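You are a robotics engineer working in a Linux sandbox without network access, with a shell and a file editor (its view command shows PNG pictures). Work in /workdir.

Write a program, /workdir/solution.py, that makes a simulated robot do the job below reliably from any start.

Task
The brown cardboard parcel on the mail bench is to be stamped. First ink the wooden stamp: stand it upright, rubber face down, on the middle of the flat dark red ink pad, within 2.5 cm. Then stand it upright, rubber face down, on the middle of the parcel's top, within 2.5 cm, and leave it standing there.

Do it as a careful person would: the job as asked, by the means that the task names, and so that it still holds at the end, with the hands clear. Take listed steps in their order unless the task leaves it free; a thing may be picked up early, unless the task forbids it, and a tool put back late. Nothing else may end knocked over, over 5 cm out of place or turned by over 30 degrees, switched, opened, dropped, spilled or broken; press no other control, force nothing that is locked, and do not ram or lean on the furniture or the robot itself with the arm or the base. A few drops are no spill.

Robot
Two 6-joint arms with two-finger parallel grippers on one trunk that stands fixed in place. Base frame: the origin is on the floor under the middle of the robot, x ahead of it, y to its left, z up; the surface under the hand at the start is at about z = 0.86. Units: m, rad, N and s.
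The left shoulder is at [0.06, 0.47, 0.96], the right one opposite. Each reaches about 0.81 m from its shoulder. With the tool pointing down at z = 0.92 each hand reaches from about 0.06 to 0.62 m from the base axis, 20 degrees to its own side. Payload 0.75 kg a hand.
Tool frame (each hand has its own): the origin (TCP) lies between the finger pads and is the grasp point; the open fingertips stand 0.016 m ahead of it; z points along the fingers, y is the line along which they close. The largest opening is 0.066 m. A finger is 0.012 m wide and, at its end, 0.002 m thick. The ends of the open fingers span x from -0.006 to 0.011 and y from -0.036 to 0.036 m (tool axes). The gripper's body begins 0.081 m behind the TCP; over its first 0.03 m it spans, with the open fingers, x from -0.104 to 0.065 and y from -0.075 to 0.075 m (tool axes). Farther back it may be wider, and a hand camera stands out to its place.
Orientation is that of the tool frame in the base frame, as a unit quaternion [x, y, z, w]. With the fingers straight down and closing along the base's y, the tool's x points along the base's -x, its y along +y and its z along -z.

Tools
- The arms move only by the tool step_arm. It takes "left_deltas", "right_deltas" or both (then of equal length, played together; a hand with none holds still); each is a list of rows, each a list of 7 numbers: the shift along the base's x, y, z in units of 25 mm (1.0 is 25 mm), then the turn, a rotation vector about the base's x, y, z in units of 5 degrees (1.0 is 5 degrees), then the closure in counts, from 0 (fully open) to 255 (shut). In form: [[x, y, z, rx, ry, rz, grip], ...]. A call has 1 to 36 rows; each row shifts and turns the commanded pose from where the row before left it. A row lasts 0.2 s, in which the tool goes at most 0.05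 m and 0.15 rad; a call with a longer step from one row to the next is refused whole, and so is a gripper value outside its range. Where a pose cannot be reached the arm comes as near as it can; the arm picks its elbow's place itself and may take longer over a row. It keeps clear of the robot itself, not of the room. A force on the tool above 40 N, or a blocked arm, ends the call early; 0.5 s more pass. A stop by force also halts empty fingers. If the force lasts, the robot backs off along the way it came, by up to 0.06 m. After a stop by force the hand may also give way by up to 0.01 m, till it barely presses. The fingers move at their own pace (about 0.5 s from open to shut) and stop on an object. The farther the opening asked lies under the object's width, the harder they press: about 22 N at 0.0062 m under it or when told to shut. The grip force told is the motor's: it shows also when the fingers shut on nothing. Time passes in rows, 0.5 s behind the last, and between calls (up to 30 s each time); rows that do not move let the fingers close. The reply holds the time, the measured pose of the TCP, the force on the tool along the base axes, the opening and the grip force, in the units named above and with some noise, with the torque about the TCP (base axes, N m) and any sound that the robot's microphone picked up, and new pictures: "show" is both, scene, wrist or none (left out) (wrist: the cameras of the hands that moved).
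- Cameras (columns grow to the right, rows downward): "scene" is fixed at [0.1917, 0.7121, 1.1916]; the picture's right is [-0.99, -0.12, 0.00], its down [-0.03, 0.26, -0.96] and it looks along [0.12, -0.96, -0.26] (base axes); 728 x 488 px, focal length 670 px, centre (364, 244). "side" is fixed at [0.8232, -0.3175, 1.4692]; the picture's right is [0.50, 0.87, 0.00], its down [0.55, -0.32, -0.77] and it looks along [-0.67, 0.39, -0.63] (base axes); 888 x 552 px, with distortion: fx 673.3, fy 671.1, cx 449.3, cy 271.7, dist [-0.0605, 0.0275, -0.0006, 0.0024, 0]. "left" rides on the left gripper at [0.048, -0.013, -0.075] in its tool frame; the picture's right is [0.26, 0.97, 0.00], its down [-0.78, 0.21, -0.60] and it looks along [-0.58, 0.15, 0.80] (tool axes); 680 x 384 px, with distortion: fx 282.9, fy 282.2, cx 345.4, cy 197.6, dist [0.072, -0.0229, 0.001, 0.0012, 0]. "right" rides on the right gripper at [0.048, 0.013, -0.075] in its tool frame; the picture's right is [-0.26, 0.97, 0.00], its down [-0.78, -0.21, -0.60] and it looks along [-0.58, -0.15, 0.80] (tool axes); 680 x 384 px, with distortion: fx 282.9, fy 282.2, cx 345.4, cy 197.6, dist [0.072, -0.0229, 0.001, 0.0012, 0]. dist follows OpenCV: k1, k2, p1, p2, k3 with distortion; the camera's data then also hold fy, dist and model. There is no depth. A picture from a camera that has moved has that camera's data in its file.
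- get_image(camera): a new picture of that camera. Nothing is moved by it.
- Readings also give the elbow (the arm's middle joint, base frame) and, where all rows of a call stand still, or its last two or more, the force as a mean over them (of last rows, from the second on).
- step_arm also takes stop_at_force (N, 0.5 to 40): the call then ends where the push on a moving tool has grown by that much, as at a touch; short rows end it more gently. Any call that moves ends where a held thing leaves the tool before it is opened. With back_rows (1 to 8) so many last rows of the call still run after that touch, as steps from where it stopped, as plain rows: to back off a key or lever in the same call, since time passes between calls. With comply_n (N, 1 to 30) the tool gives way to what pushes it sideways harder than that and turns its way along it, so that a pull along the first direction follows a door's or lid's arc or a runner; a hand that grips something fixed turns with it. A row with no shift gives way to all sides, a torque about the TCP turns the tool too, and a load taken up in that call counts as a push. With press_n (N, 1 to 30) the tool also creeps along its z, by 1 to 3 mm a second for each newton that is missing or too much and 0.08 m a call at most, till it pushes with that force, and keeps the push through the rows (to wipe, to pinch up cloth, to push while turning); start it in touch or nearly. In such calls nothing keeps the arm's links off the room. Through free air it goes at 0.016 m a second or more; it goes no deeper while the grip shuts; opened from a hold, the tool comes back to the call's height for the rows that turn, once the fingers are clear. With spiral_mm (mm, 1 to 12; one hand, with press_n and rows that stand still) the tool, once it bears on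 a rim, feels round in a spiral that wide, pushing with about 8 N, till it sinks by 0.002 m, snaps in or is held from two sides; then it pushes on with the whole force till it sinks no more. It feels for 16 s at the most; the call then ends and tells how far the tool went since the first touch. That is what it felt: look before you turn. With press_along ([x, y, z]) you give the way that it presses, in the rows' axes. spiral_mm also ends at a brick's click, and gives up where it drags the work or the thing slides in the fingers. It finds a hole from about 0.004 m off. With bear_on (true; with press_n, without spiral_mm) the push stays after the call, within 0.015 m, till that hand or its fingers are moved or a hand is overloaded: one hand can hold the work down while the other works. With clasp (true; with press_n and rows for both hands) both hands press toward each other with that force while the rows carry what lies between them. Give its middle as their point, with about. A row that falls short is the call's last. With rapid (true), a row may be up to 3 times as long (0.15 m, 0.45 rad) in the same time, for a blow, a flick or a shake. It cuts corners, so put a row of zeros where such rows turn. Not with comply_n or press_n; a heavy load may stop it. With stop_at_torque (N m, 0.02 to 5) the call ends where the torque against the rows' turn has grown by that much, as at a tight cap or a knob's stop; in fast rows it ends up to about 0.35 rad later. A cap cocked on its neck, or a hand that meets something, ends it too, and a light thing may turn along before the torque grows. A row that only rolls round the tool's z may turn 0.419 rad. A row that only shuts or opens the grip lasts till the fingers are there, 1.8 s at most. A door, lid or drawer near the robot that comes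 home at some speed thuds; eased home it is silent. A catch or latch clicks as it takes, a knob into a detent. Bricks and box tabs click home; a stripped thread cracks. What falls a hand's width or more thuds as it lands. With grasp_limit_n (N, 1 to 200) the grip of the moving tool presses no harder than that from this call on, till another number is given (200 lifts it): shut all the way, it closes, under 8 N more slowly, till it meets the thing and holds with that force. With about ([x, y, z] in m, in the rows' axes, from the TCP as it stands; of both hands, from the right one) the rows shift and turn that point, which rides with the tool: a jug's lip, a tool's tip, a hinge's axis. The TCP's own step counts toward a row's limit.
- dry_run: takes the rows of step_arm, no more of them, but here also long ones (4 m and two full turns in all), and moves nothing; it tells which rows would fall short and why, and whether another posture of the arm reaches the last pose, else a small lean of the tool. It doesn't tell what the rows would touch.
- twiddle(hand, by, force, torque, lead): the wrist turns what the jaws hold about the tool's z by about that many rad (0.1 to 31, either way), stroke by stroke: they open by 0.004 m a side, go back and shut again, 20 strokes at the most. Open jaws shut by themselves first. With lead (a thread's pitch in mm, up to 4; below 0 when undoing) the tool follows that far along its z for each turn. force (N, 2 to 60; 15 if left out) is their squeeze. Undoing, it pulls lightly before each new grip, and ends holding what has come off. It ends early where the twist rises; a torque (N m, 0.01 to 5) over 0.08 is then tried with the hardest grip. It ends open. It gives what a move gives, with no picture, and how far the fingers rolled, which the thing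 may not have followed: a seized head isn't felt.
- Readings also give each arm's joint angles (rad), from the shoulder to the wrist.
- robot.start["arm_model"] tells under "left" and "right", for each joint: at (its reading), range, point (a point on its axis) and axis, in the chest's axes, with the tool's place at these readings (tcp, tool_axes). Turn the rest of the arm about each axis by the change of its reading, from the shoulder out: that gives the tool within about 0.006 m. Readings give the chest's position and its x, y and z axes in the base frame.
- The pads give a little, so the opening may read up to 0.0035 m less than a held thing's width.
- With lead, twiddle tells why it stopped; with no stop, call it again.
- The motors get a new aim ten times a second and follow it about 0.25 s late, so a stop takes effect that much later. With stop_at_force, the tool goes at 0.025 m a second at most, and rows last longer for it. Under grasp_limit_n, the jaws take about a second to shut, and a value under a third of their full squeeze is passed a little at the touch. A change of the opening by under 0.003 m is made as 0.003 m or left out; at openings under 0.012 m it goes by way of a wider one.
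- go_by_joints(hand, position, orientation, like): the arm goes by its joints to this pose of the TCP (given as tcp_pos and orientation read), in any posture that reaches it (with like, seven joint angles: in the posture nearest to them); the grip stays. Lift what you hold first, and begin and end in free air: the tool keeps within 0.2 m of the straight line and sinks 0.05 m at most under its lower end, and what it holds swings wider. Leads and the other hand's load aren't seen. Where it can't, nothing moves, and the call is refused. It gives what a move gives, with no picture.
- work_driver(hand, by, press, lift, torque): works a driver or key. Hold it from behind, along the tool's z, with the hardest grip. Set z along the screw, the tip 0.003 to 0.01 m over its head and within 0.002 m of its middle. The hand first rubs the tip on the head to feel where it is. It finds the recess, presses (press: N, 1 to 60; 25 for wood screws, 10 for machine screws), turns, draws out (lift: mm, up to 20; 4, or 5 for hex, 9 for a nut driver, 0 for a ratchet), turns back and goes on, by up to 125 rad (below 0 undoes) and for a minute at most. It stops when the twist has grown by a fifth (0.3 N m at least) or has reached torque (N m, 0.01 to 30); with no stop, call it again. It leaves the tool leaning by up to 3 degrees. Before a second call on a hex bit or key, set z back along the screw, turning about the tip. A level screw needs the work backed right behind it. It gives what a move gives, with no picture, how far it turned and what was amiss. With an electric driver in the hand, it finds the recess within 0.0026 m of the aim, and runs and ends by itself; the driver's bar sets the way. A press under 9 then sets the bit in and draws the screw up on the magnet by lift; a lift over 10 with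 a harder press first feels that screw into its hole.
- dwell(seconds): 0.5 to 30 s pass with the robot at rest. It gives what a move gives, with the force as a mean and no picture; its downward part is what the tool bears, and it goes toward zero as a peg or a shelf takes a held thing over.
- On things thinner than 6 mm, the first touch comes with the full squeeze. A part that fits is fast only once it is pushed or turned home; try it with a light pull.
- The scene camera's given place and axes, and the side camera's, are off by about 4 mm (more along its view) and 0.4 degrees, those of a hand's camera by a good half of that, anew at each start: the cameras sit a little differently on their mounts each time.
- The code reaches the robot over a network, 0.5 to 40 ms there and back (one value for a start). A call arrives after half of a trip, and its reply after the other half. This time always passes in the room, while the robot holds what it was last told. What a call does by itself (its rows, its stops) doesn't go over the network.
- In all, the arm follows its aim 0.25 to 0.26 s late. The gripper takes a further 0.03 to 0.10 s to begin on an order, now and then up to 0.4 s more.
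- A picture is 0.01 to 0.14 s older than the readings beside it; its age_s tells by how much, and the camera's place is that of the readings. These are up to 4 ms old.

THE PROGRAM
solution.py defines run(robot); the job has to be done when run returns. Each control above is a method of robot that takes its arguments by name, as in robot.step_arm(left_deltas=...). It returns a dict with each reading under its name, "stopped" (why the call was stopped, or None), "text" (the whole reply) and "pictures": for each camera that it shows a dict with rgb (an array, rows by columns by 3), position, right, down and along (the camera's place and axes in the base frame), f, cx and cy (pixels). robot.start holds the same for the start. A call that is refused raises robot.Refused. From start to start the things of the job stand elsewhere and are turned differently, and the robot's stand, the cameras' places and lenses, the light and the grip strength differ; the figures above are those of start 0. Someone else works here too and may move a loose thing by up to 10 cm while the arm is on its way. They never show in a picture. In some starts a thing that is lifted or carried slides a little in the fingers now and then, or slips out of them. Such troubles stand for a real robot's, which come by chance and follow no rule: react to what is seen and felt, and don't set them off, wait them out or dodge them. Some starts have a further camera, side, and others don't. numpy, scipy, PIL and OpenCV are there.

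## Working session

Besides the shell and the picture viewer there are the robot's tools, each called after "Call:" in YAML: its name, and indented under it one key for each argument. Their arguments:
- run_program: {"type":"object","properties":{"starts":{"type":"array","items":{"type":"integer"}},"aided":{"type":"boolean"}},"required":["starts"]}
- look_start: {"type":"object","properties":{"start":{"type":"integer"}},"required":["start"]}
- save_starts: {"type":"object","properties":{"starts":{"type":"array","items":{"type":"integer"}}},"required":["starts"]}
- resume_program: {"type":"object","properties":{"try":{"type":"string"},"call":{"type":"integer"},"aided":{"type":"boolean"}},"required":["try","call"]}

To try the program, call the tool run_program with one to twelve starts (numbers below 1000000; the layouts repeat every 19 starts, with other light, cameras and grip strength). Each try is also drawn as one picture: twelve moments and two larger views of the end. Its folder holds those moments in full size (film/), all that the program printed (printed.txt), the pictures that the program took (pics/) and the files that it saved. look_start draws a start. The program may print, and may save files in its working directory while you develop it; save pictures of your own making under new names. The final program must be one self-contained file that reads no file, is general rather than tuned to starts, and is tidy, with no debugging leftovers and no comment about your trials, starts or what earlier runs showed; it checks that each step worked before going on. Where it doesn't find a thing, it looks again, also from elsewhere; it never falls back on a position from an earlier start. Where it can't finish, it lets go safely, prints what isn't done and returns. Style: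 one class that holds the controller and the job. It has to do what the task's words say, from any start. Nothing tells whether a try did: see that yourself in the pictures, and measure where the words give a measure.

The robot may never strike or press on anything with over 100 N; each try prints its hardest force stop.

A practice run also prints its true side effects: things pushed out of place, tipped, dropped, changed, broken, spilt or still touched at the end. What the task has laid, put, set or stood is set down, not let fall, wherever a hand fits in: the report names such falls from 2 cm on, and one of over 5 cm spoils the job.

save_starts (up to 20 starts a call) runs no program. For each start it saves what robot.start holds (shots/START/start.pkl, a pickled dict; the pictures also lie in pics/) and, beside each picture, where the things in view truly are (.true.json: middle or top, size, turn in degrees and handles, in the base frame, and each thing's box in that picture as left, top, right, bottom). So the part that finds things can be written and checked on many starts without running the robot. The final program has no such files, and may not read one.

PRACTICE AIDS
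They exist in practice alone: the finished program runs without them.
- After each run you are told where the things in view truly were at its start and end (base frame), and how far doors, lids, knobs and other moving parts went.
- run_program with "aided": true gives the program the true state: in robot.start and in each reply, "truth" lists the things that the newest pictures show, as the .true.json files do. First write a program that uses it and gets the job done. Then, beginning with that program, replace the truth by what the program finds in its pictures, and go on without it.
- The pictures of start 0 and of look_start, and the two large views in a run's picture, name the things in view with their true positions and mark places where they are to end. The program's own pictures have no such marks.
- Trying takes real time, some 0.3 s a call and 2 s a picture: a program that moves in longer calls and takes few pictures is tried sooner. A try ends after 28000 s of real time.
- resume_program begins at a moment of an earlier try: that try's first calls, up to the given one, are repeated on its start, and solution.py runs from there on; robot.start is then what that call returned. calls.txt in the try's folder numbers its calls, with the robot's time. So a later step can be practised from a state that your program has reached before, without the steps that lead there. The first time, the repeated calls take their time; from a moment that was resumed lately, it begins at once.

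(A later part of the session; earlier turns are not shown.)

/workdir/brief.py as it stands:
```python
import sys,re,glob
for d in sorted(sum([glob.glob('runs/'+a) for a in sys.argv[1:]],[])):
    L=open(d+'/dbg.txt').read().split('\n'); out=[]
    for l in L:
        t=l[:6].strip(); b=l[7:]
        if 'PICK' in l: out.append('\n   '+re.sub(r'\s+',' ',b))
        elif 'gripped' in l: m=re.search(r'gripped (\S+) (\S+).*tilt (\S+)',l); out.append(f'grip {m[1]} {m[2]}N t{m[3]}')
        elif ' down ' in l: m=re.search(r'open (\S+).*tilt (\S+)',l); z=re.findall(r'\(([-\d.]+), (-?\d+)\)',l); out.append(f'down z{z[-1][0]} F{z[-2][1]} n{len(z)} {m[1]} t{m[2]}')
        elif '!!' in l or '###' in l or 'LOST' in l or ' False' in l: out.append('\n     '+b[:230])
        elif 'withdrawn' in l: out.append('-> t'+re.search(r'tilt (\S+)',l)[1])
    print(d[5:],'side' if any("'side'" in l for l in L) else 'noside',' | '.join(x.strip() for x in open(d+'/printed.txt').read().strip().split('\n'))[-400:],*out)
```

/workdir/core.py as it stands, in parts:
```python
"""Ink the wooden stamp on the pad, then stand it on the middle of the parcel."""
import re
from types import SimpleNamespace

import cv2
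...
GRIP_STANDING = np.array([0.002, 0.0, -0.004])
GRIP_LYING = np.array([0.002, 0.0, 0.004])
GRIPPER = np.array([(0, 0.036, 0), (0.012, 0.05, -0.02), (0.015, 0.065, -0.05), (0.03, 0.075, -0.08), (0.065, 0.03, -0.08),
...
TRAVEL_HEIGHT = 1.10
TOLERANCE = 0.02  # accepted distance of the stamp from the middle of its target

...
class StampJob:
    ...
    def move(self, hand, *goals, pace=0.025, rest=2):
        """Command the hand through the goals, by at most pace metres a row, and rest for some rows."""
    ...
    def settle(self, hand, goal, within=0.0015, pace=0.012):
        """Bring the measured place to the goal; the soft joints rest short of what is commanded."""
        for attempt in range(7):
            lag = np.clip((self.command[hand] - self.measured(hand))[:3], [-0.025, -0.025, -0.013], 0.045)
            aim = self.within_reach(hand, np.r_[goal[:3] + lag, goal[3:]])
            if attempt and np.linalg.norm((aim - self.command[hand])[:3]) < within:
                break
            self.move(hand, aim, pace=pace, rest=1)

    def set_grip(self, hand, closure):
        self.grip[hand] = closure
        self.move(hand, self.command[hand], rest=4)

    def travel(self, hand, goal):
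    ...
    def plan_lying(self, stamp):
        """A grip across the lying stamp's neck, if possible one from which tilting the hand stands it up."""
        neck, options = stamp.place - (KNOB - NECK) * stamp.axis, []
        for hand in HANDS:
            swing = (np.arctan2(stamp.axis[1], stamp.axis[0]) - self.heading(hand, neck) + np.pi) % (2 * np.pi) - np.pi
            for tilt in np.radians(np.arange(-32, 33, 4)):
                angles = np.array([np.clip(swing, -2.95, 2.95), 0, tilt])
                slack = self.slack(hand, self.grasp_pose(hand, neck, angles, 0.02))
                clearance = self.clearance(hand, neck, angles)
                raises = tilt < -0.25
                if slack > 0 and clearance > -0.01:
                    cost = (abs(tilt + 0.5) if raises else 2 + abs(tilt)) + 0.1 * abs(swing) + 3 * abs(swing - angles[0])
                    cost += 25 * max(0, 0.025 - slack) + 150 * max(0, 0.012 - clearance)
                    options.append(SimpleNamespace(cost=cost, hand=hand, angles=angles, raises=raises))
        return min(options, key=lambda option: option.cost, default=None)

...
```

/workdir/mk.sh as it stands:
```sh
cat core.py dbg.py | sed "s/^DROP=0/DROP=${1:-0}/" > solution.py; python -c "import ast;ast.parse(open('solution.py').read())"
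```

Call:
run_program:
  starts: [28,4,5,6,50,56]
  aided: true

```text
start 28: the program ran to its end; ended at 412 s after 244 calls; force stops 1, the hardest at 40 N; side effects: none; picture: runs/017_start28/film.png
truly, at the start (base frame, m): paid stamp middle [0.495, 0.007, 0.896], turned -90.0 degrees; ink pad middle [0.301, 0.187, 0.866], turned -158.0 degrees; parcel middle [0.398, -0.136, 0.895], turned -172.0 degrees; plastic card middle [0.515, 0.26, 0.861], turned -90.0 degrees; stationery drawer middle [0.386, 0.195, 0.735], slid to 0.0 (shut 0.0, open 0.336); dog tracker middle [0.58, 0.16, 0.87], turned -10.0 degrees; colored pencil middle [0.52, -0.3, 0.864], turned -90.0 degrees; gadget drawer middle [0.386, -0.215, 0.735], slid to 0.0 (shut 0.0, open 0.336); plastic card middle [0.59, 0.26, 0.861], turned -91.0 degrees; phone middle [0.63, 0.07, 0.865], turned -82.0 degrees; colored pencil middle [0.56, -0.3, 0.864], turned -90.0 degrees; letter middle [0.63, -0.13, 0.861], turned -88.0 degrees
truly, at the end (base frame, m): paid stamp middle [0.392, -0.133, 0.966], turned 9.0 degrees; ink pad middle [0.302, 0.186, 0.866], turned -158.0 degrees; parcel middle [0.398, -0.137, 0.895], turned -172.0 degrees; pencil sharpener crank middle [0.57, -0.41, 0.952], turned to 0.0 degrees (shut 0.0, open 360.0); colored pencil middle [0.52, -0.3, 0.864], turned -90.0 degrees; plastic card middle [0.515, 0.26, 0.861], turned -90.0 degrees; colored pencil middle [0.56, -0.3, 0.864], turned -90.0 degrees; plastic card middle [0.59, 0.26, 0.861], turned -91.0 degrees; gadget drawer middle [0.386, -0.215, 0.735], slid to 0.0 (shut 0.0, open 0.336); stationery drawer middle [0.386, 0.195, 0.735], slid to 0.0 (shut 0.0, open 0.336)
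truly, parts that move: stationery drawer slides from 0 (shut) to 336 (open) mm: 0 at the start, 0 to 0 on the way, 0 at the end; gadget drawer slides from 0 (shut) to 336 (open) mm: 0 at the start, 0 to 0 on the way, 0 at the end; pencil sharpener crank turns from 0 (shut) to 360 (open) degrees: 0 at the start, 0 to 0 on the way, 0 at the end; weather radio crank turns from 0 (shut) to 360 (open) degrees: 0 at the start, 0 to 0 on the way, 0 at the end; weather radio switch slides from 0 (shut) to 32 (open) mm: 0 at the start, 0 to 0 on the way, 0 at the end
Setback: the stamp slipped out of the fingers
pad true offset [1, -2] t 318.9
parcel true offset [-6, 4] t 394.5
Done: the inked stamp stands on the middle of the parcel.

start 4: the program ran to its end; ended at 1065 s after 563 calls; force stops 6, the hardest at 61 N; side effects: paid stamp tipped; picture: runs/017_start4/film.png
truly, at the start (base frame, m): paid stamp middle [0.324, 0.175, 0.896], turned -90.0 degrees; ink pad middle [0.367, 0.272, 0.866], turned -8.0 degrees; parcel middle [0.423, 0.011, 0.895], turned -17.0 degrees; plastic card middle [0.515, 0.26, 0.861], turned -90.0 degrees; nickel coin middle [0.509, 0.37, 0.861], turned 123.0 degrees; dime coin middle [0.51, 0.426, 0.861], turned 68.0 degrees; quarter coin middle [0.512, 0.459, 0.861], turned -90.0 degrees; plastic card middle [0.59, 0.26, 0.861], turned -91.0 degrees; stationery drawer middle [0.386, 0.195, 0.735], slid to 0.0 (shut 0.0, open 0.336); dog tracker middle [0.58, 0.16, 0.87], turned -10.0 degrees; quarter coin middle [0.515, 0.507, 0.861], turned 67.0 degrees; penny coin middle [0.577, 0.426, 0.861], turned 119.0 degrees; quarter coin middle [0.574, 0.464, 0.861], turned 1.0 degrees; gadget drawer middle [0.386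, -0.215, 0.735], slid to 0.0 (shut 0.0, open 0.336); colored pencil middle [0.52, -0.3, 0.864], turned -90.0 degrees; phone middle [0.63, 0.07, 0.865], turned -82.0 degrees
truly, at the end (base frame, m): paid stamp middle [0.283, -0.123, 0.876], turned -143.0 degrees; ink pad middle [0.368, 0.274, 0.866], turned -8.0 degrees; parcel middle [0.423, 0.011, 0.895], turned -17.0 degrees; pencil sharpener crank middle [0.57, -0.41, 0.952], turned to 0.0 degrees (shut 0.0, open 360.0); nickel coin middle [0.509, 0.37, 0.861], turned 123.0 degrees; dime coin middle [0.51, 0.426, 0.861], turned 68.0 degrees; colored pencil middle [0.52, -0.3, 0.864], turned -90.0 degrees; quarter coin middle [0.512, 0.459, 0.861], turned -90.0 degrees; plastic card middle [0.515, 0.26, 0.861], turned -90.0 degrees; quarter coin middle [0.515, 0.507, 0.861], turned 67.0 degrees; colored pencil middle [0.56, -0.3, 0.864], turned -90.0 degrees; penny coin middle [0.577, 0.426, 0.861], turned 119.0 degrees; quarter coin middle [0.574, 0.464, 0.861], turned 1.0 degrees; gadget drawer middle [0.386, -0.215, 0.735], slid to 0.0 (shut 0.0, open 0.336); plastic card middle [0.59, 0.26, 0.861], turned -91.0 degrees; penny coin middle [0.577, 0.508, 0.861], turned 45.0 degrees
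truly, parts that move: stationery drawer slides from 0 (shut) to 336 (open) mm: 0 at the start, 0 to 0 on the way, 0 at the end; gadget drawer slides from 0 (shut) to 336 (open) mm: 0 at the start, 0 to 0 on the way, 0 at the end; pencil sharpener crank turns from 0 (shut) to 360 (open) degrees: 0 at the start, 0 to 0 on the way, 0 at the end; weather radio crank turns from 0 (shut) to 360 (open) degrees: 0 at the start, 0 to 0 on the way, 0 at the end
pad true offset [4, 1] t 68.1
Setback: the stamp slipped out of the fingers
Setback: the stamp is not where it was seen
Setback: the right arm was stopped in row 1 (right hand): the force on the tool passed its limit at 45 N (the readings are from after the stop); the commanded pose is now the measured one
Setback: the right arm was stopped in row 2 (right hand): the force on the tool passed its limit at 40 N (the readings are from after the stop); the commanded pose is now the measured one
Setback: the right arm was stopped in row 1 (right hand): the force on the tool passed its limit at 61 N (the readings are from after the stop); the commanded pose is now the measured one
Setback: the right arm was stopped in row 2 (right hand): the force on the tool passed its limit at 43 N (the readings are from after the stop); the commanded pose is now the measured one
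Setback: the right arm was stopped in row 1 (right hand): the force on the tool passed its limit at 56 N (the readings are from after the stop); the commanded pose is now the measured one
Setback: the right arm was stopped in row 2 (right hand): the force on the tool passed its limit at 40 N (the readings are from after the stop); the commanded pose is now the measured one
Not done: the stamp is not inked, and the parcel not stamped.

start 5: the program ran to its end; ended at 631 s after 244 calls; force stops 0; side effects: paid stamp tipped; paid stamp was dropped, not set down; paid stamp was let fall 11 cm into its place; picture: runs/017_start5/film.png
truly, at the start (base frame, m): paid stamp middle [0.495, -0.018, 0.896], turned -90.0 degrees; ink pad middle [0.331, 0.135, 0.866], turned -53.0 degrees; parcel middle [0.454, -0.183, 0.895], turned -109.0 degrees; colored pencil middle [0.57, -0.3, 0.864], turned -90.0 degrees; gadget drawer middle [0.436, -0.215, 0.735], slid to 0.0 (shut 0.0, open 0.336); colored pencil middle [0.61, -0.3, 0.864], turned -90.0 degrees; plastic card middle [0.565, 0.26, 0.861], turned -90.0 degrees; pencil sharpener crank middle [0.62, -0.41, 0.952], turned to 0.0 degrees (shut 0.0, open 360.0); stationery drawer middle [0.436, 0.195, 0.735], slid to 0.0 (shut 0.0, open 0.336); letter middle [0.68, -0.13, 0.861], turned -88.0 degrees; dog tracker middle [0.63, 0.16, 0.87], turned -10.0 degrees
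truly, at the end (base frame, m): paid stamp middle [0.524, 0.083, 0.883], turned 61.0 degrees; ink pad middle [0.331, 0.135, 0.866], turned -53.0 degrees; parcel middle [0.454, -0.183, 0.895], turned -109.0 degrees; nickel coin middle [0.559, 0.37, 0.861], turned 123.0 degrees; dime coin middle [0.56, 0.426, 0.861], turned 68.0 degrees; pencil sharpener crank middle [0.62, -0.41, 0.952], turned to 0.0 degrees (shut 0.0, open 360.0); quarter coin middle [0.562, 0.459, 0.861], turned -90.0 degrees; colored pencil middle [0.57, -0.3, 0.864], turned -90.0 degrees; plastic card middle [0.565, 0.26, 0.861], turned -90.0 degrees; quarter coin middle [0.565, 0.507, 0.861], turned 67.0 degrees; colored pencil middle [0.61, -0.3, 0.864], turned -90.0 degrees
truly, parts that move: gadget drawer slides from 0 (shut) to 336 (open) mm: 0 at the start, 0 to 0 on the way, 0 at the end; pencil sharpener crank turns from 0 (shut) to 360 (open) degrees: 0 at the start, 0 to 0 on the way, 0 at the end; stationery drawer slides from 0 (shut) to 336 (open) mm: 0 at the start, 0 to 0 on the way, 0 at the end; weather radio crank turns from 0 (shut) to 360 (open) degrees: 0 at the start, 0 to 0 on the way, 0 at the end
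pad true offset [0, -1] t 76.4
Setback: the stamp slipped out of the fingers
Setback: the lying stamp is out of reach
Setback: the lying stamp is out of reach
Setback: the lying stamp is out of reach
Setback: the lying stamp is out of reach
Setback: the lying stamp is out of reach
Setback: the lying stamp is out of reach
Setback: the lying stamp is out of reach
Setback: the lying stamp is out of reach
Setback: the lying stamp is out of reach
Setback: the lying stamp is out of reach
Setback: the lying stamp is out of reach
Setback: the lying stamp is out of reach
Not done: the stamp is not inked, and the parcel not stamped.

start 6: the program ran to its end; ended at 319 s after 217 calls; force stops 0; side effects: none; picture: runs/017_start6/film.png
truly, at the start (base frame, m): paid stamp middle [0.409, -0.011, 0.896], turned -90.0 degrees; ink pad middle [0.404, 0.134, 0.866], turned 102.0 degrees; parcel middle [0.401, -0.199, 0.895], turned 97.0 degrees; colored pencil middle [0.52, -0.3, 0.864], turned -90.0 degrees; plastic card middle [0.515, 0.26, 0.861], turned -90.0 degrees; dog tracker middle [0.58, 0.16, 0.87], turned -10.0 degrees; colored pencil middle [0.56, -0.3, 0.864], turned -90.0 degrees; stationery drawer middle [0.386, 0.195, 0.735], slid to 0.0 (shut 0.0, open 0.336); pencil sharpener crank middle [0.57, -0.41, 0.952], turned to 0.0 degrees (shut 0.0, open 360.0); letter middle [0.63, -0.13, 0.861], turned -88.0 degrees; phone middle [0.63, 0.07, 0.865], turned -82.0 degrees; plastic card middle [0.59, 0.26, 0.861], turned -91.0 degrees; nickel coin middle [0.509, 0.37, 0.861], turned 123.0 degrees
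truly, at the end (base frame, m): paid stamp middle [0.4, -0.2, 0.966], turned -92.0 degrees; ink pad middle [0.402, 0.135, 0.866], turned 102.0 degrees; parcel middle [0.401, -0.199, 0.895], turned 97.0 degrees; nickel coin middle [0.509, 0.37, 0.861], turned 123.0 degrees; pencil sharpener crank middle [0.57, -0.41, 0.952], turned to 0.0 degrees (shut 0.0, open 360.0); quarter coin middle [0.512, 0.459, 0.861], turned -90.0 degrees; colored pencil middle [0.52, -0.3, 0.864], turned -90.0 degrees; plastic card middle [0.515, 0.26, 0.861], turned -90.0 degrees; quarter coin middle [0.516, 0.506, 0.861], turned 67.0 degrees; colored pencil middle [0.56, -0.3, 0.864], turned -90.0 degrees; quarter coin middle [0.574, 0.464, 0.861], turned 1.0 degrees; plastic card middle [0.59, 0.26, 0.861], turned -91.0 degrees; stationery drawer middle [0.386, 0.195, 0.735], slid to 0.0 (shut 0.0, open 0.336); alkaline battery middle [0.527, 0.624, 0.867], turned -101.0 degrees
truly, parts that move: stationery drawer slides from 0 (shut) to 336 (open) mm: 0 at the start, 0 to 0 on the way, 0 at the end; pencil sharpener crank turns from 0 (shut) to 360 (open) degrees: 0 at the start, 0 to 0 on the way, 0 at the end; weather radio crank turns from 0 (shut) to 360 (open) degrees: 0 at the start, 0 to 0 on the way, 0 at the end; weather radio switch slides from 0 (shut) to 32 (open) mm: 0 at the start, 0 to 0 on the way, 0 at the end; coin counter clear button slides from 0 (shut) to 2 (open) mm: -0 at the start, -0 to -0 on the way, -0 at the end; gadget drawer slides from 0 (shut) to 336 (open) mm: 0 at the start, 0 to 0 on the way, 0 at the end
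pad true offset [0, -2] t 74.3
Setback: the stamp slipped out of the fingers
pad true offset [3, 0] t 230.8
parcel true offset [-1, -1] t 302.9
Done: the inked stamp stands on the middle of the parcel.

start 50: the program ran to its end; ended at 433 s after 290 calls; force stops 5, the hardest at 40 N; side effects: none; picture: runs/017_start50/film.png
truly, at the start (base frame, m): paid stamp middle [0.452, 0.016, 0.896], turned -90.0 degrees; ink pad middle [0.409, 0.236, 0.866], turned -9.0 degrees; parcel middle [0.39, -0.226, 0.895], turned -1.0 degrees; plastic card middle [0.515, 0.26, 0.861], turned -90.0 degrees; dog tracker middle [0.58, 0.16, 0.87], turned -10.0 degrees; colored pencil middle [0.52, -0.3, 0.864], turned -90.0 degrees; nickel coin middle [0.509, 0.37, 0.861], turned 123.0 degrees; plastic card middle [0.59, 0.26, 0.861], turned -91.0 degrees; colored pencil middle [0.56, -0.3, 0.864], turned -90.0 degrees; dime coin middle [0.51, 0.426, 0.861], turned 68.0 degrees; phone middle [0.63, 0.07, 0.865], turned -82.0 degrees; letter middle [0.63, -0.13, 0.861], turned -88.0 degrees; pencil sharpener crank middle [0.57, -0.41, 0.952], turned to 0.0 degrees (shut 0.0, open 360.0); quarter coin middle [0.512, 0.459, 0.861], turned -90.0 degrees
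truly, at the end (base frame, m): paid stamp middle [0.392, -0.221, 0.966], turned 21.0 degrees; ink pad middle [0.391, 0.238, 0.866], turned -10.0 degrees; parcel middle [0.39, -0.226, 0.895], turned -1.0 degrees; pencil sharpener crank middle [0.57, -0.41, 0.952], turned to 0.0 degrees (shut 0.0, open 360.0); nickel coin middle [0.509, 0.37, 0.861], turned 123.0 degrees; dime coin middle [0.51, 0.426, 0.861], turned 68.0 degrees; colored pencil middle [0.52, -0.3, 0.864], turned -90.0 degrees; quarter coin middle [0.512, 0.459, 0.861], turned -90.0 degrees; plastic card middle [0.515, 0.26, 0.861], turned -90.0 degrees; quarter coin middle [0.516, 0.506, 0.861], turned 67.0 degrees; colored pencil middle [0.56, -0.3, 0.864], turned -90.0 degrees; penny coin middle [0.577, 0.426, 0.861], turned 119.0 degrees; quarter coin middle [0.574, 0.464, 0.861], turned 1.0 degrees; gadget drawer middle [0.386, -0.215, 0.735], slid to 0.0 (shut 0.0, open 0.336); plastic card middle [0.59, 0.26, 0.861], turned -91.0 degrees; penny coin middle [0.577, 0.508, 0.861], turned 45.0 degrees
truly, parts that move: pencil sharpener crank turns from 0 (shut) to 360 (open) degrees: 0 at the start, 0 to 0 on the way, 0 at the end; weather radio crank turns from 0 (shut) to 360 (open) degrees: 0 at the start, 0 to 0 on the way, 0 at the end; weather radio switch slides from 0 (shut) to 32 (open) mm: 0 at the start, 0 to 0 on the way, 0 at the end; coin counter clear button slides from 0 (shut) to 2 (open) mm: -0 at the start, -0 to -0 on the way, -0 at the end; coin counter count button slides from 0 (shut) to 2 (open) mm: -0 at the start, -0 to -0 on the way, -0 at the end; coin counter drawer slides from 0 (shut) to 70 (open) mm: 0 at the start, 0 to 0 on the way, 0 at the end; battery tester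 test button slides from 0 (shut) to 2 (open) mm: -0 at the start, -0 to -0 on the way, -0 at the end; coin hopper floor turns from 0 (shut) to 75 (open) degrees: -0 at the start, -0 to -0 on the way, -0 at the end
pad true offset [2, 9] t 98.2
Setback: the stamp slipped out of the fingers
pad true offset [3, 10] t 318.9
parcel true offset [2, 5] t 415.5
Done: the inked stamp stands on the middle of the parcel.

start 56: the program ran to its end; ended at 452 s after 261 calls; force stops 0; side effects: none; picture: runs/017_start56/film.png
truly, at the start (base frame, m): paid stamp middle [0.366, -0.011, 0.896], turned -90.0 degrees; ink pad middle [0.417, 0.267, 0.866], turned -47.0 degrees; parcel middle [0.399, -0.189, 0.895], turned -123.0 degrees; colored pencil middle [0.52, -0.25, 0.864], turned -90.0 degrees; plastic card middle [0.515, 0.31, 0.861], turned -90.0 degrees; dog tracker middle [0.58, 0.21, 0.87], turned -10.0 degrees; colored pencil middle [0.56, -0.25, 0.864], turned -90.0 degrees; pencil sharpener crank middle [0.57, -0.36, 0.952], turned to 0.0 degrees (shut 0.0, open 360.0); plastic card middle [0.59, 0.31, 0.861], turned -91.0 degrees; nickel coin middle [0.509, 0.42, 0.861], turned 123.0 degrees; phone middle [0.63, 0.12, 0.865], turned -82.0 degrees; letter middle [0.63, -0.08, 0.861], turned -88.0 degrees; dime coin middle [0.51, 0.476, 0.861], turned 68.0 degrees
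truly, at the end (base frame, m): paid stamp middle [0.397, -0.19, 0.966], turned 77.0 degrees; ink pad middle [0.416, 0.267, 0.866], turned -46.0 degrees; parcel middle [0.399, -0.189, 0.895], turned -123.0 degrees; pencil sharpener crank middle [0.57, -0.36, 0.952], turned to 0.0 degrees (shut 0.0, open 360.0); nickel coin middle [0.509, 0.42, 0.861], turned 123.0 degrees; plastic card middle [0.515, 0.31, 0.861], turned -90.0 degrees; dime coin middle [0.51, 0.476, 0.861], turned 68.0 degrees; quarter coin middle [0.512, 0.509, 0.861], turned -90.0 degrees; colored pencil middle [0.52, -0.25, 0.864], turned -90.0 degrees; quarter coin middle [0.516, 0.556, 0.861], turned 67.0 degrees; colored pencil middle [0.56, -0.25, 0.864], turned -90.0 degrees; penny coin middle [0.577, 0.476, 0.861], turned 119.0 degrees; plastic card middle [0.59, 0.31, 0.861], turned -91.0 degrees; quarter coin middle [0.574, 0.514, 0.861], turned 1.0 degrees; dog tracker middle [0.58, 0.21, 0.87], turned -10.0 degrees
truly, parts that move: pencil sharpener crank turns from 0 (shut) to 360 (open) degrees: 0 at the start, 0 to 0 on the way, 0 at the end; weather radio crank turns from 0 (shut) to 360 (open) degrees: 0 at the start, 0 to 0 on the way, 0 at the end; gadget drawer slides from 0 (shut) to 336 (open) mm: 0 at the start, 0 to 0 on the way, 0 at the end; stationery drawer slides from 0 (shut) to 336 (open) mm: 0 at the start, 0 to 0 on the way, 0 at the end; weather radio switch slides from 0 (shut) to 32 (open) mm: 0 at the start, 0 to 0 on the way, 0 at the end
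Setback: the stamp slipped out of the fingers
Setback: the fingers did not get round the handle
pad true offset [3, -2] t 350.6
parcel true offset [-2, -1] t 431.6
Done: the inked stamp stands on the middle of the parcel.
```

```bash
cd /workdir && grep -v "locate pa" runs/017_start4/dbg.txt | cut -c1-210 | awk '/TESTDROP/{f=1} f' | grep -v -e SURVEY -e "bring" | head -75
```

```text
 110.5 #75 ### TESTDROP stamp [484, 110, 876] tilt 91 yaw -100.0
 111.5 #76 RECOVER stamp [484, 110, 876] tilt 91 yaw -100.0
 117.7 #79   withdrawn stamp [484, 110, 876] tilt 91 yaw -100.0
 129.8 #88   locate stamp True [511, 106, 874] err [27, -4, -1] ev 1.06 [('scene', 0.62), ('side', 0.8), ('left', 0.72), ('right', 0.59)] None False
 129.8 #88 ### STANDUP axis [ 0.9  -0.32 -0.3 ] stamp [484, 110, 876] tilt 91 yaw -100.0
 150.8 #91   locate stamp True [511, 111, 874] err [27, 1, -1] ev 0.46 [('left', 0.83)] None False
 150.8 #91 PICK left [27.  0.  0.]
 158.7 #93   knob left tool [-25.   -4.3  91.7] moved [-1, 1, -2] vs true [26, 2, -3] lag [-1, 4, -5] sc 0.86
 162.8 #97   knob left tool [-26.4  -2.   61.1] moved [0, -2, 0] vs true [26, 0, -3] lag [-2, 2, -15] sc 0.86
 167.8 #102   knob left tool [-23.6  -1.2  37.7] moved [0, -1, 1] vs true [26, -1, -3] lag [-1, 2, -9] sc 0.86
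 176.1 #110   knob left tool [-24.   -0.    7.4] moved [0, -1, -1] vs true [25, -2, -3] lag [-1, 3, -9] sc 0.80
 179.0 #111   gripped 0.0136 33.0 stamp [485, 111, 876] tilt 91 yaw -100.0
 207.0 #130   down [(46.2, -4), (26.5, -1), (22.6, -4), (18.8, 4), (16.3, 2), (15.7, 0), (12.8, 3), (8.1, 1), (4.9, 1), (0.8, -3), (0.9, 2), (0.3, 11), (0.3, -2)] open 0.0136 stamp [271, -78, 874] tilt 94 yaw -
 212.1 #132   withdrawn stamp [271, -79, 876] tilt 91 yaw -42.0
 222.6 #138   locate stamp True [290, -61, 874] err [19, 18, -1] ev 1.00 [('side', 0.7), ('left', 0.72), ('right', 0.69)] None False
 222.6 #138 ### STANDUP axis [ 0.84  0.23 -0.5 ] stamp [271, -79, 876] tilt 91 yaw -42.0
 240.4 #141   locate stamp True [285, -57, 874] err [14, 22, -1] ev 0.41 [('right', 0.77)] None False
 240.4 #141 PICK right [-18.   0.   0.]
 247.6 #143   knob right tool [-26.2  -0.6  88. ] moved [2, 1, -3] vs true [16, 23, -4] lag [0, 1, -9] sc 0.88
 250.7 #146   knob right tool [-22.   -0.   63.7] moved [0, 0, 1] vs true [16, 23, -4] lag [0, 0, -1] sc 0.87
 253.0 #148   knob right tool [-23.6   0.3  36.5] moved [1, 0, -1] vs true [17, 23, -4] lag [0, 0, -1] sc 0.83
 261.2 #156   knob right tool [-23.2  -0.6   5.7] moved [0, 0, 0] vs true [17, 23, -4] lag [-1, 1, 13] sc 0.75
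 264.1 #157   gripped 0.0152 32.6 stamp [268, -73, 876] tilt 91 yaw -39.0
 288.9 #173   down [(46.0, 6), (25.1, 7), (22.5, 6), (19.2, 6), (15.7, 5), (11.9, 6), (8.6, 6), (5.8, 6), (3.0, 6), (0.5, 6), (-0.8, 10), (-0.8, 2)] open 0.0146 stamp [281, -123, 876] tilt 91 yaw -140.0
 294.0 #175   withdrawn stamp [281, -123, 876] tilt 91 yaw -140.0
 305.1 #181   locate stamp True [304, -146, 874] err [23, -23, -1] ev 0.74 [('left', 0.82), ('right', 0.67)] None False
 305.1 #181 ### STANDUP axis [ 0.58 -0.78 -0.26] stamp [281, -123, 876] tilt 91 yaw -140.0
 322.2 #184   locate stamp True [296, -133, 874] err [15, -10, -1] ev 0.38 [('right', 0.74)] None False
 322.2 #184 PICK right [-112.    0.  -28.]
 333.6 #187   knob right tool [-25.8  -2.1  87.6] moved [-2, -7, -2] vs true [13, -17, -4] lag [-2, -1, -5] sc 0.85
 336.0 #189   knob LOST [294, -140, 872] stamp [256, -182, 876] tilt 91 yaw -140.0
 336.0 #189 RECOVER stamp [256, -182, 876] tilt 91 yaw -140.0
 340.1 #190   withdrawn stamp [256, -182, 876] tilt 91 yaw -140.0
 357.1 #200   locate stamp True [272, -200, 874] err [16, -18, -1] ev 1.25 [('scene', 0.52), ('side', 0.79), ('left', 0.78), ('right', 0.65)] None False
 357.1 #200 ### STANDUP axis [ 0.36 -0.89 -0.29] stamp [256, -182, 876] tilt 91 yaw -140.0
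 373.5 #203   locate stamp True [272, -191, 874] err [16, -9, -1] ev 0.40 [('right', 0.76)] None False
 373.5 #203 PICK right [-103.    0.  -28.]
 384.3 #206   knob right tool [-24.7  -7.2  98.3] moved [-3, -6, -2] vs true [12, -15, -3] lag [1, 0, 0] sc 0.82
 387.2 #208   knob right tool [-22.3   0.7  56.2] moved [2, 0, 2] vs true [14, -16, -2] lag [1, 0, 0] sc 0.77
 389.4 #210   knob right tool [-19.6   1.5  25.7] moved [0, 0, -1] vs true [14, -16, -2] lag [1, -1, 0] sc 0.79
 392.1 #212   knob right tool [-21.8   0.7  -5.7] moved [0, -1, -1] vs true [14, -16, -3] lag [1, -1, 2] sc 0.77
 393.8 #213 !! ['stopped in row 1 (right hand): the force on the tool passed its limit at 45 N (the readings are from after the stop); the commanded pose is now the measured one']
 393.8 #213 RECOVER stamp [252, -186, 876] tilt 91 yaw -141.0
 420.0 #230   down [(32.0, 6), (24.9, 6), (21.7, 6), (18.5, 6), (15.4, 6), (12.8, 8), (11.8, 9), (11.1, 12), (10.1, 13), (2.3, 10), (1.9, 16), (1.9, 7)] open 0.012 stamp [272, -70, 876] tilt 91 yaw -42.0
 425.1 #232   withdrawn stamp [271, -70, 876] tilt 91 yaw -39.0
 428.2 #233   withdrawn stamp [271, -70, 876] tilt 91 yaw -39.0
 442.0 #242   locate stamp True [288, -49, 874] err [17, 21, -1] ev 1.13 [('side', 0.76), ('left', 0.76), ('right', 0.74)] None False
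 442.0 #242 ### STANDUP axis [ 0.8   0.48 -0.37] stamp [271, -70, 876] tilt 91 yaw -39.0
 460.2 #245   locate stamp True [283, -48, 874] err [12, 22, -1] ev 0.46 [('right', 0.82)] None False
 460.2 #245 PICK right [-16.   0.   0.]
 467.0 #247   knob right tool [-25.6  -0.2  87.3] moved [2, 0, -3] vs true [14, 22, -4] lag [1, 0, -9] sc 0.86
 470.0 #250   knob right tool [-23.3  -0.   64.8] moved [1, 0, 0] vs true [15, 23, -4] lag [0, 0, -1] sc 0.85
 472.2 #252   knob right tool [-23.3  -0.4  38.1] moved [0, 0, -1] vs true [15, 23, -5] lag [0, 0, 0] sc 0.84
 479.5 #259   knob right tool [-23.2  -1.4   6.4] moved [1, 0, 0] vs true [16, 23, -4] lag [-1, 5, 15] sc 0.76
 482.3 #260   gripped 0.0162 33.4 stamp [268, -68, 875] tilt 92 yaw -36.0
 509.2 #278   down [(45.9, 6), (24.6, 7), (22.2, 6), (18.5, 6), (15.9, 6), (12.2, 6), (9.2, 7), (5.9, 6), (3.0, 6), (0.3, 6), (-0.9, 9), (-1.3, 14), (-1.3, 7)] open 0.0158 stamp [281, -122, 875] tilt 92 yaw -14
 514.2 #280   withdrawn stamp [281, -121, 876] tilt 91 yaw -140.0
 525.6 #286   locate stamp True [303, -144, 874] err [22, -23, -1] ev 0.73 [('left', 0.82), ('right', 0.65)] None False
 525.6 #286 ### STANDUP axis [ 0.54 -0.81 -0.24] stamp [281, -121, 876] tilt 91 yaw -140.0
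 542.5 #289   locate stamp True [296, -131, 874] err [15, -10, -1] ev 0.37 [('right', 0.73)] None False
 542.5 #289 PICK right [-112.    0.  -28.]
 553.9 #292   knob right tool [-22.9  -3.4  84.7] moved [-2, -7, -2] vs true [13, -17, -3] lag [1, -2, -8] sc 0.81
 556.4 #294   knob right tool [-18.8   3.2  49.2] moved [1, 1, 1] vs true [14, -16, -2] lag [0, -2, -9] sc 0.75
 559.6 #297   knob right tool [-19.9  -0.2  26. ] moved [0, 0, -1] vs true [14, -16, -2] lag [2, -2, 1] sc 0.78
 567.0 #303 !! ['stopped in row 2 (right hand): the force on the tool passed its limit at 40 N (the readings are from after the stop); the commanded pose is now the measured one']
 567.0 #303 RECOVER stamp [281, -121, 876] tilt 91 yaw -140.0
 570.1 #304   withdrawn stamp [281, -121, 876] tilt 91 yaw -140.0
 587.8 #314   locate stamp True [300, -136, 874] err [19, -15, -1] ev 0.71 [('left', 0.82), ('right', 0.62)] None False
 587.8 #314 ### STANDUP axis [ 0.54 -0.8  -0.24] stamp [281, -121, 876] tilt 91 yaw -140.0
 604.4 #317   locate stamp True [295, -131, 874] err [14, -10, -1] ev 0.37 [('right', 0.73)] None False
 604.4 #317 PICK right [-112.    0.  -28.]
 615.8 #320   knob right tool [-26.9  -3.6  83.9] moved [-2, -7, -2] vs true [12, -17, -3] lag [-1, 1, -7] sc 0.85
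 621.1 #325   knob right tool [-19.8   3.5  52.4] moved [1, 0, 1] vs true [13, -16, -2] lag [-3, -4, -18] sc 0.78
 624.5 #328   knob right tool [-20.5   0.   26.5] moved [0, 0, -1] vs true [13, -16, -2] lag [1, -2, 0] sc 0.80
 632.8 #336   knob right tool [-21.3  -0.4  -4.7] moved [0, 0, -1] vs true [14, -16, -3] lag [9, -3, 15] sc 0.78
```

```bash
cd /workdir && python brief.py '017_start28' '017_start50' '017_start56' '017_start6' | grep -v locate | cut -c1-200 | head -60
```

```text
017_start28 noside Setback: the stamp slipped out of the fingers | pad true offset [1, -2] t 318.9 | parcel true offset [-6, 4] t 394.5 | Done: the inked stamp stands on the middle of the parcel. 
     #0 ### MODE 2 
   #2 PICK left [ 0. 0. 30.] grip 0.0264 22.4N t2 
     #29 !! ['heard: thud'] 
     #30 ### TESTDROP stamp [360, -21, 876] tilt 91 yaw -10.0 -> t91 
     #42 ### STANDUP axis [-0.18 -0.98 -0.03] stamp [360, -21, 876] tilt 91 yaw -10.0 
   #45 PICK right [-157. 0. 0.] grip 0.012 22.4N t91 down z-1.0 F12 n17 0.0118 t91 -> t91 
     #89 ### STANDUP axis [ 0.66 -0.69 -0.28] stamp [280, 24, 876] tilt 91 yaw 43.0 
   #92 PICK left [ 14. 0. -16.] grip 0.0139 21.9N t91 down z5.2 F10 n12 0.0139 t14 -> t0 
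   #134 PICK left [0. 0. 8.] grip 0.0252 21.6N t1 
   #189 PICK right [ 0. 0. 44.] grip 0.0247 21.9N t2 
     #209 !! ['stopped in row 4 (right hand): the force on the tool passed its limit at 40 N (the readings are from after the stop); the commanded pose is now the measured one'] down z-1.3 F12 n11 0.0
017_start50 noside pad true offset [2, 9] t 98.2 | Setback: the stamp slipped out of the fingers | pad true offset [3, 10] t 318.9 | parcel true offset [2, 5] t 415.5 | Done: the inked stamp stands on
     #0 ### MODE 1 
   #2 PICK left [ 0. 0. 14.] grip 0.0238 20.2N t0 down z3.1 F12 n9 0.0238 t1 -> t0 
   #80 PICK left [ 0. 0. 70.] grip 0.0238 19.9N t2 
     #103 !! ['heard: thud'] 
     #104 ### TESTDROP stamp [356, 250, 887] tilt 88 yaw 152.0 -> t88 
     #116 ### STANDUP axis [ 0.24  0.95 -0.22] stamp [356, 250, 887] tilt 88 yaw 152.0 
   #119 PICK left [ 96. 0. -28.] 
     #129 ### MOVED ink pad [0.408, 0.236, 0.866] [0.406, 0.232, 0.866] -9.0 -10.0 
     #133 ### MOVED ink pad [0.406, 0.23, 0.866] [0.392, 0.237, 0.866] -10.0 -10.0 grip 0.0218 20.1N t93 down z4.7 F11 n12 0.014 t11 -> t0 
   #158 PICK left [0. 0. 8.] grip 0.0238 20.1N t0 down z3.6 F15 n8 0.0238 t0 -> t0 
   #212 PICK left [ 0. 0. 70.] grip 0.0238 20.1N t0 down z2.2 F10 n26 0.0238 t3 
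     #276 !! ['stopped in row 9 (left hand): the force on the tool passed its limit at 40 N (the readings are from after the stop); the commanded pose is now the measured one'] 
     #277 !! ['stopped in row 3 (left hand): the force on the tool passed its limit at 40 N (the readings are from after the stop); the commanded pose is now the measured one'] 
     #278 !! ['stopped in row 3 (left hand): the force on the tool passed its limit at 40 N (the readings are from after the stop); the commanded pose is now the measured one'] 
     #279 !! ['stopped in row 3 (left hand): the force on the tool passed its limit at 40 N (the readings are from after the stop); the commanded pose is now the measured one'] 
     #280 !! ['stopped in row 3 (left hand): the force on the tool passed its limit at 40 N (the readings are from after the stop); the commanded pose is now the measured one'] -> t0
017_start56 side Setback: the stamp slipped out of the fingers | Setback: the fingers did not get round the handle | pad true offset [3, -2] t 350.6 | parcel true offset [-2, -1] t 431.6 | Done: the i
     #0 ### MODE 2 
   #2 PICK left [0. 0. 8.] grip 0.0256 32.9N t1 
     #24 ### TESTDROP stamp [421, -40, 876] tilt 108 yaw 89.0 -> t108 
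     #37 ### STANDUP axis [ 0.08 -0.9  -0.43] stamp [421, -40, 876] tilt 108 yaw 89.0 
   #40 PICK right [-138. 0. -16.] -> t108 
     #87 ### STANDUP axis [ 0.16 -0.91 -0.38] stamp [421, -40, 876] tilt 108 yaw 89.0 
   #93 PICK right [-135. 0. -16.] grip 0.019 33.3N t108 down z18.8 F16 n9 0.012 t32 -> t0 
   #150 PICK left [0. 0. 8.] grip 0.0256 33.5N t1 down z-1.8 F15 n10 0.0255 t1 -> t0 
   #200 PICK left [ 0. 0. 66.] grip 0.0258 33.3N t0 down z0.5 F10 n12 0.0246 t5 -> t0
017_start6 noside pad true offset [0, -2] t 74.3 | Setback: the stamp slipped out of the fingers | pad true offset [3, 0] t 230.8 | parcel true offset [-1, -1] t 302.9 | Done: the inked stamp stands o
     #0 ### MODE 1 
   #2 PICK left [ 0. 0. 16.] grip 0.0248 33.0N t4 down z0.0 F12 n14 0.0248 t2 -> t0 
   #60 PICK right [ 0. 0. 42.] grip 0.0248 32.7N t2 
     #83 !! ['heard: thud'] 
     #84 ### TESTDROP stamp [378, -77, 918] tilt 0 yaw -84.0 -> t0 
   #96 PICK left [ 0. 0. 24.] grip 0.0241 32.9N t3 down z2.3 F12 n15 0.0241 t2 
   #165 PICK right [ 0. 0. 44.] grip 0.0248 32.5N t1 down z0.1 F12 n11 0.0248 t0 -> t0
```

```bash
cd /workdir && python - <<'E'
import pickle,numpy as np
L=pickle.load(open('runs/017_start4/log.pkl','rb'))
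for tag,q in L:
    if q['n'] in list(range(209,215))+list(range(297,304))+list(range(328,338)) and q['call']=='step_arm':
        print(q['n'],q['right_tcp_pos'],q['right_force'],q['right_opening'],(q.get('stopped') or '')[:20],np.round(q['right_joint angles'],2))
E
grep -n "PICK\|gripped" runs/017_start4/dbg.txt | tail -12
```

```text
209 [0.2663, -0.1939, 0.9053] [3.1, 1.3, 7.2] 0.066  [0.65 0.06 0.   2.13 0.59 0.99 1.32]
211 [0.2571, -0.1807, 0.8774] [2.6, -3.7, 12.8] 0.066  [0.7  0.14 0.   2.14 0.63 0.92 1.26]
213 [0.2546, -0.1814, 0.8772] [-3.7, -3.0, -0.5] 0.0338 stopped in row 1 (ri [0.7  0.14 0.   2.14 0.63 0.92 1.26]
214 [0.2532, -0.1823, 0.8773] [1.2, -0.7, 0.9] 0.0144  [0.71 0.14 0.   2.14 0.62 0.93 1.27]
298 [0.2825, -0.1218, 0.8777] [1.2, -4.9, 12.8] 0.0656  [0.78 0.3  0.   1.89 0.6  0.96 1.37]
299 [0.2826, -0.1217, 0.8778] [-2.0, -11.2, 15.2] 0.066  [0.78 0.3  0.   1.89 0.6  0.96 1.37]
300 [0.2825, -0.1214, 0.8779] [-4.5, -16.8, 18.1] 0.066  [0.78 0.3  0.   1.89 0.6  0.96 1.36]
301 [0.2825, -0.1213, 0.8778] [-6.0, -21.8, 22.2] 0.066  [0.78 0.3  0.   1.89 0.6  0.96 1.36]
302 [0.2829, -0.1213, 0.8776] [-5.1, -24.5, 26.9] 0.066  [0.78 0.3  0.   1.89 0.6  0.96 1.36]
303 [0.2827, -0.1217, 0.8777] [-2.5, -2.7, 1.0] 0.066 stopped in row 2 (ri [0.78 0.3  0.   1.89 0.59 0.97 1.36]
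329 [0.2826, -0.1203, 0.8777] [3.1, -0.8, 11.5] 0.0656  [0.78 0.3  0.   1.89 0.6  0.96 1.38]
330 [0.2827, -0.1202, 0.8777] [6.3, -1.7, 14.9] 0.066  [0.78 0.3  0.   1.89 0.6  0.96 1.38]
331 [0.2828, -0.1201, 0.8777] [10.5, -2.0, 22.5] 0.066  [0.78 0.3  0.   1.89 0.6  0.96 1.38]
332 [0.2828, -0.12, 0.8778] [8.5, -6.1, 26.0] 0.066  [0.78 0.3  0.   1.89 0.6  0.96 1.38]
333 [0.2828, -0.1201, 0.8779] [9.9, -6.8, 28.0] 0.066  [0.78 0.3  0.   1.9  0.6  0.96 1.37]
334 [0.2827, -0.1201, 0.8782] [11.3, -6.2, 32.0] 0.066  [0.78 0.3  0.   1.9  0.61 0.95 1.36]
335 [0.2826, -0.1199, 0.8784] [12.3, -8.9, 35.7] 0.066  [0.78 0.29 0.   1.91 0.61 0.94 1.35]
337 [0.2797, -0.1209, 0.8786] [-1.9, -2.9, 8.5] 0.0594 stopped in row 1 (ri [0.78 0.29 0.   1.91 0.61 0.94 1.32]
98: 373.5 #203 PICK right [-103.    0.  -28.]
117: 460.2 #245 PICK right [-16.   0.   0.]
122: 482.3 #260   gripped 0.0162 33.4 stamp [268, -68, 875] tilt 92 yaw -36.0
134: 542.5 #289 PICK right [-112.    0.  -28.]
147: 604.4 #317 PICK right [-112.    0.  -28.]
166: 697.4 #366 PICK right [-18.   0.   0.]
171: 724.6 #386   gripped 0.0172 33.4 stamp [273, -57, 876] tilt 91 yaw -38.0
183: 784.2 #415 PICK right [-106.    0.  -28.]
196: 848.3 #446 PICK right [-113.    0.  -28.]
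215: 944.1 #497 PICK right [-16.   0.   0.]
220: 968.5 #514   gripped 0.0134 32.7 stamp [269, -44, 876] tilt 91 yaw -41.0
232:1026.9 #543 PICK right [-101.    0.  -28.]
```

```bash
cd /workdir && python - <<'E'
import pickle,numpy as np,glob
mx=[]
for d in sorted(glob.glob('runs/013_*')+glob.glob('runs/010_*')+glob.glob('runs/014_*')):
    try: L=pickle.load(open(d+'/log.pkl','rb'))
    except Exception as e: continue
    v=[(max(q['left_force'][2],q['right_force'][2]),tag,q['n']) for tag,q in L if q['call']=='step_arm' and tag!='down']
    mx.append(max(v))
print(mx)
E
python - <<'E'
s=open('/workdir/core.py').read()
s=s.replace("GRIP_LYING = np.array([0.002, 0.0, 0.004])","GRIP_LYING = np.array([0.002, 0.0, 0.007])")
old="""            self.move(hand, aim, pace=pace, rest=1)

    def set_grip"""
new="""            self.move(hand, aim, pace=pace, rest=1)
            if self.reply[hand + '_force'][2] > BORNE:
                self.move(hand, self.command[hand] + [0, 0, 0.008, 0, 0, 0], rest=1)
                break

    def set_grip"""
assert old in s
s=s.replace(old,new)
s=s.replace("""TOLERANCE = 0.02 ""","""BORNE = 18  # upward force in N, beyond the joints' friction, at which a hand stops pushing down
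TOLERANCE = 0.02 """)
open('/workdir/core.py','w').write(s)
E
```

```text
[(8.1, 'survey', 49), (9.1, 'survey', 40), (11.0, 'survey', 40), (9.2, 'survey', 88), (9.8, 'survey', 48), (9.8, 'knob', 57), (7.8, 'survey', 91), (8.4, 'survey', 45), (8.9, 'survey', 39), (9.7, 'survey', 47), (9.3, 'survey', 43), (10.4, 'survey', 52), (8.2, 'survey', 43), (10.1, 'survey', 97), (8.7, 'survey', 48), (9.4, 'survey', 88), (9.5, 'knob', 58), (9.5, 'survey', 44), (8.6, 'hover', 56), (8.8, 'hover', 84), (9.9, 'hover', 98), (10.7, 'knob', 12)]
```

```bash
cd /workdir && python - <<'E'
s=open('/workdir/core.py').read()
s=s.replace("BORNE = 18  # upward force in N, beyond the joints' friction, at which a hand stops pushing down","BORNE = 16  # upward force in N that is more than the joints' friction, so the hand rests on something")
old="""            for tilt in np.radians(np.arange(-32, 33, 4)):
                angles = np.array([np.clip(swing, -2.95, 2.95), 0, tilt])
"""
new="""            for roll, tilt in product((0, -0.2, 0.2), np.radians(np.arange(-32, 33, 4))):
                angles = np.array([np.clip(swing, -2.95, 2.95), roll, tilt])
"""
assert old in s
s=s.replace(old,new)
old="""                    cost += 25 * max(0, 0.025 - slack) + 150 * max(0, 0.012 - clearance)
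"""
new="""                    cost += 4 * abs(roll) + 25 * max(0, 0.025 - slack) + 150 * max(0, 0.012 - clearance)
"""
assert old in s
s=s.replace(old,new)
s=s.replace("import re\nfrom types","import re\nfrom itertools import product\nfrom types")
open('/workdir/core.py','w').write(s)
E
sh mk.sh 12
```

```text
(no output)
```

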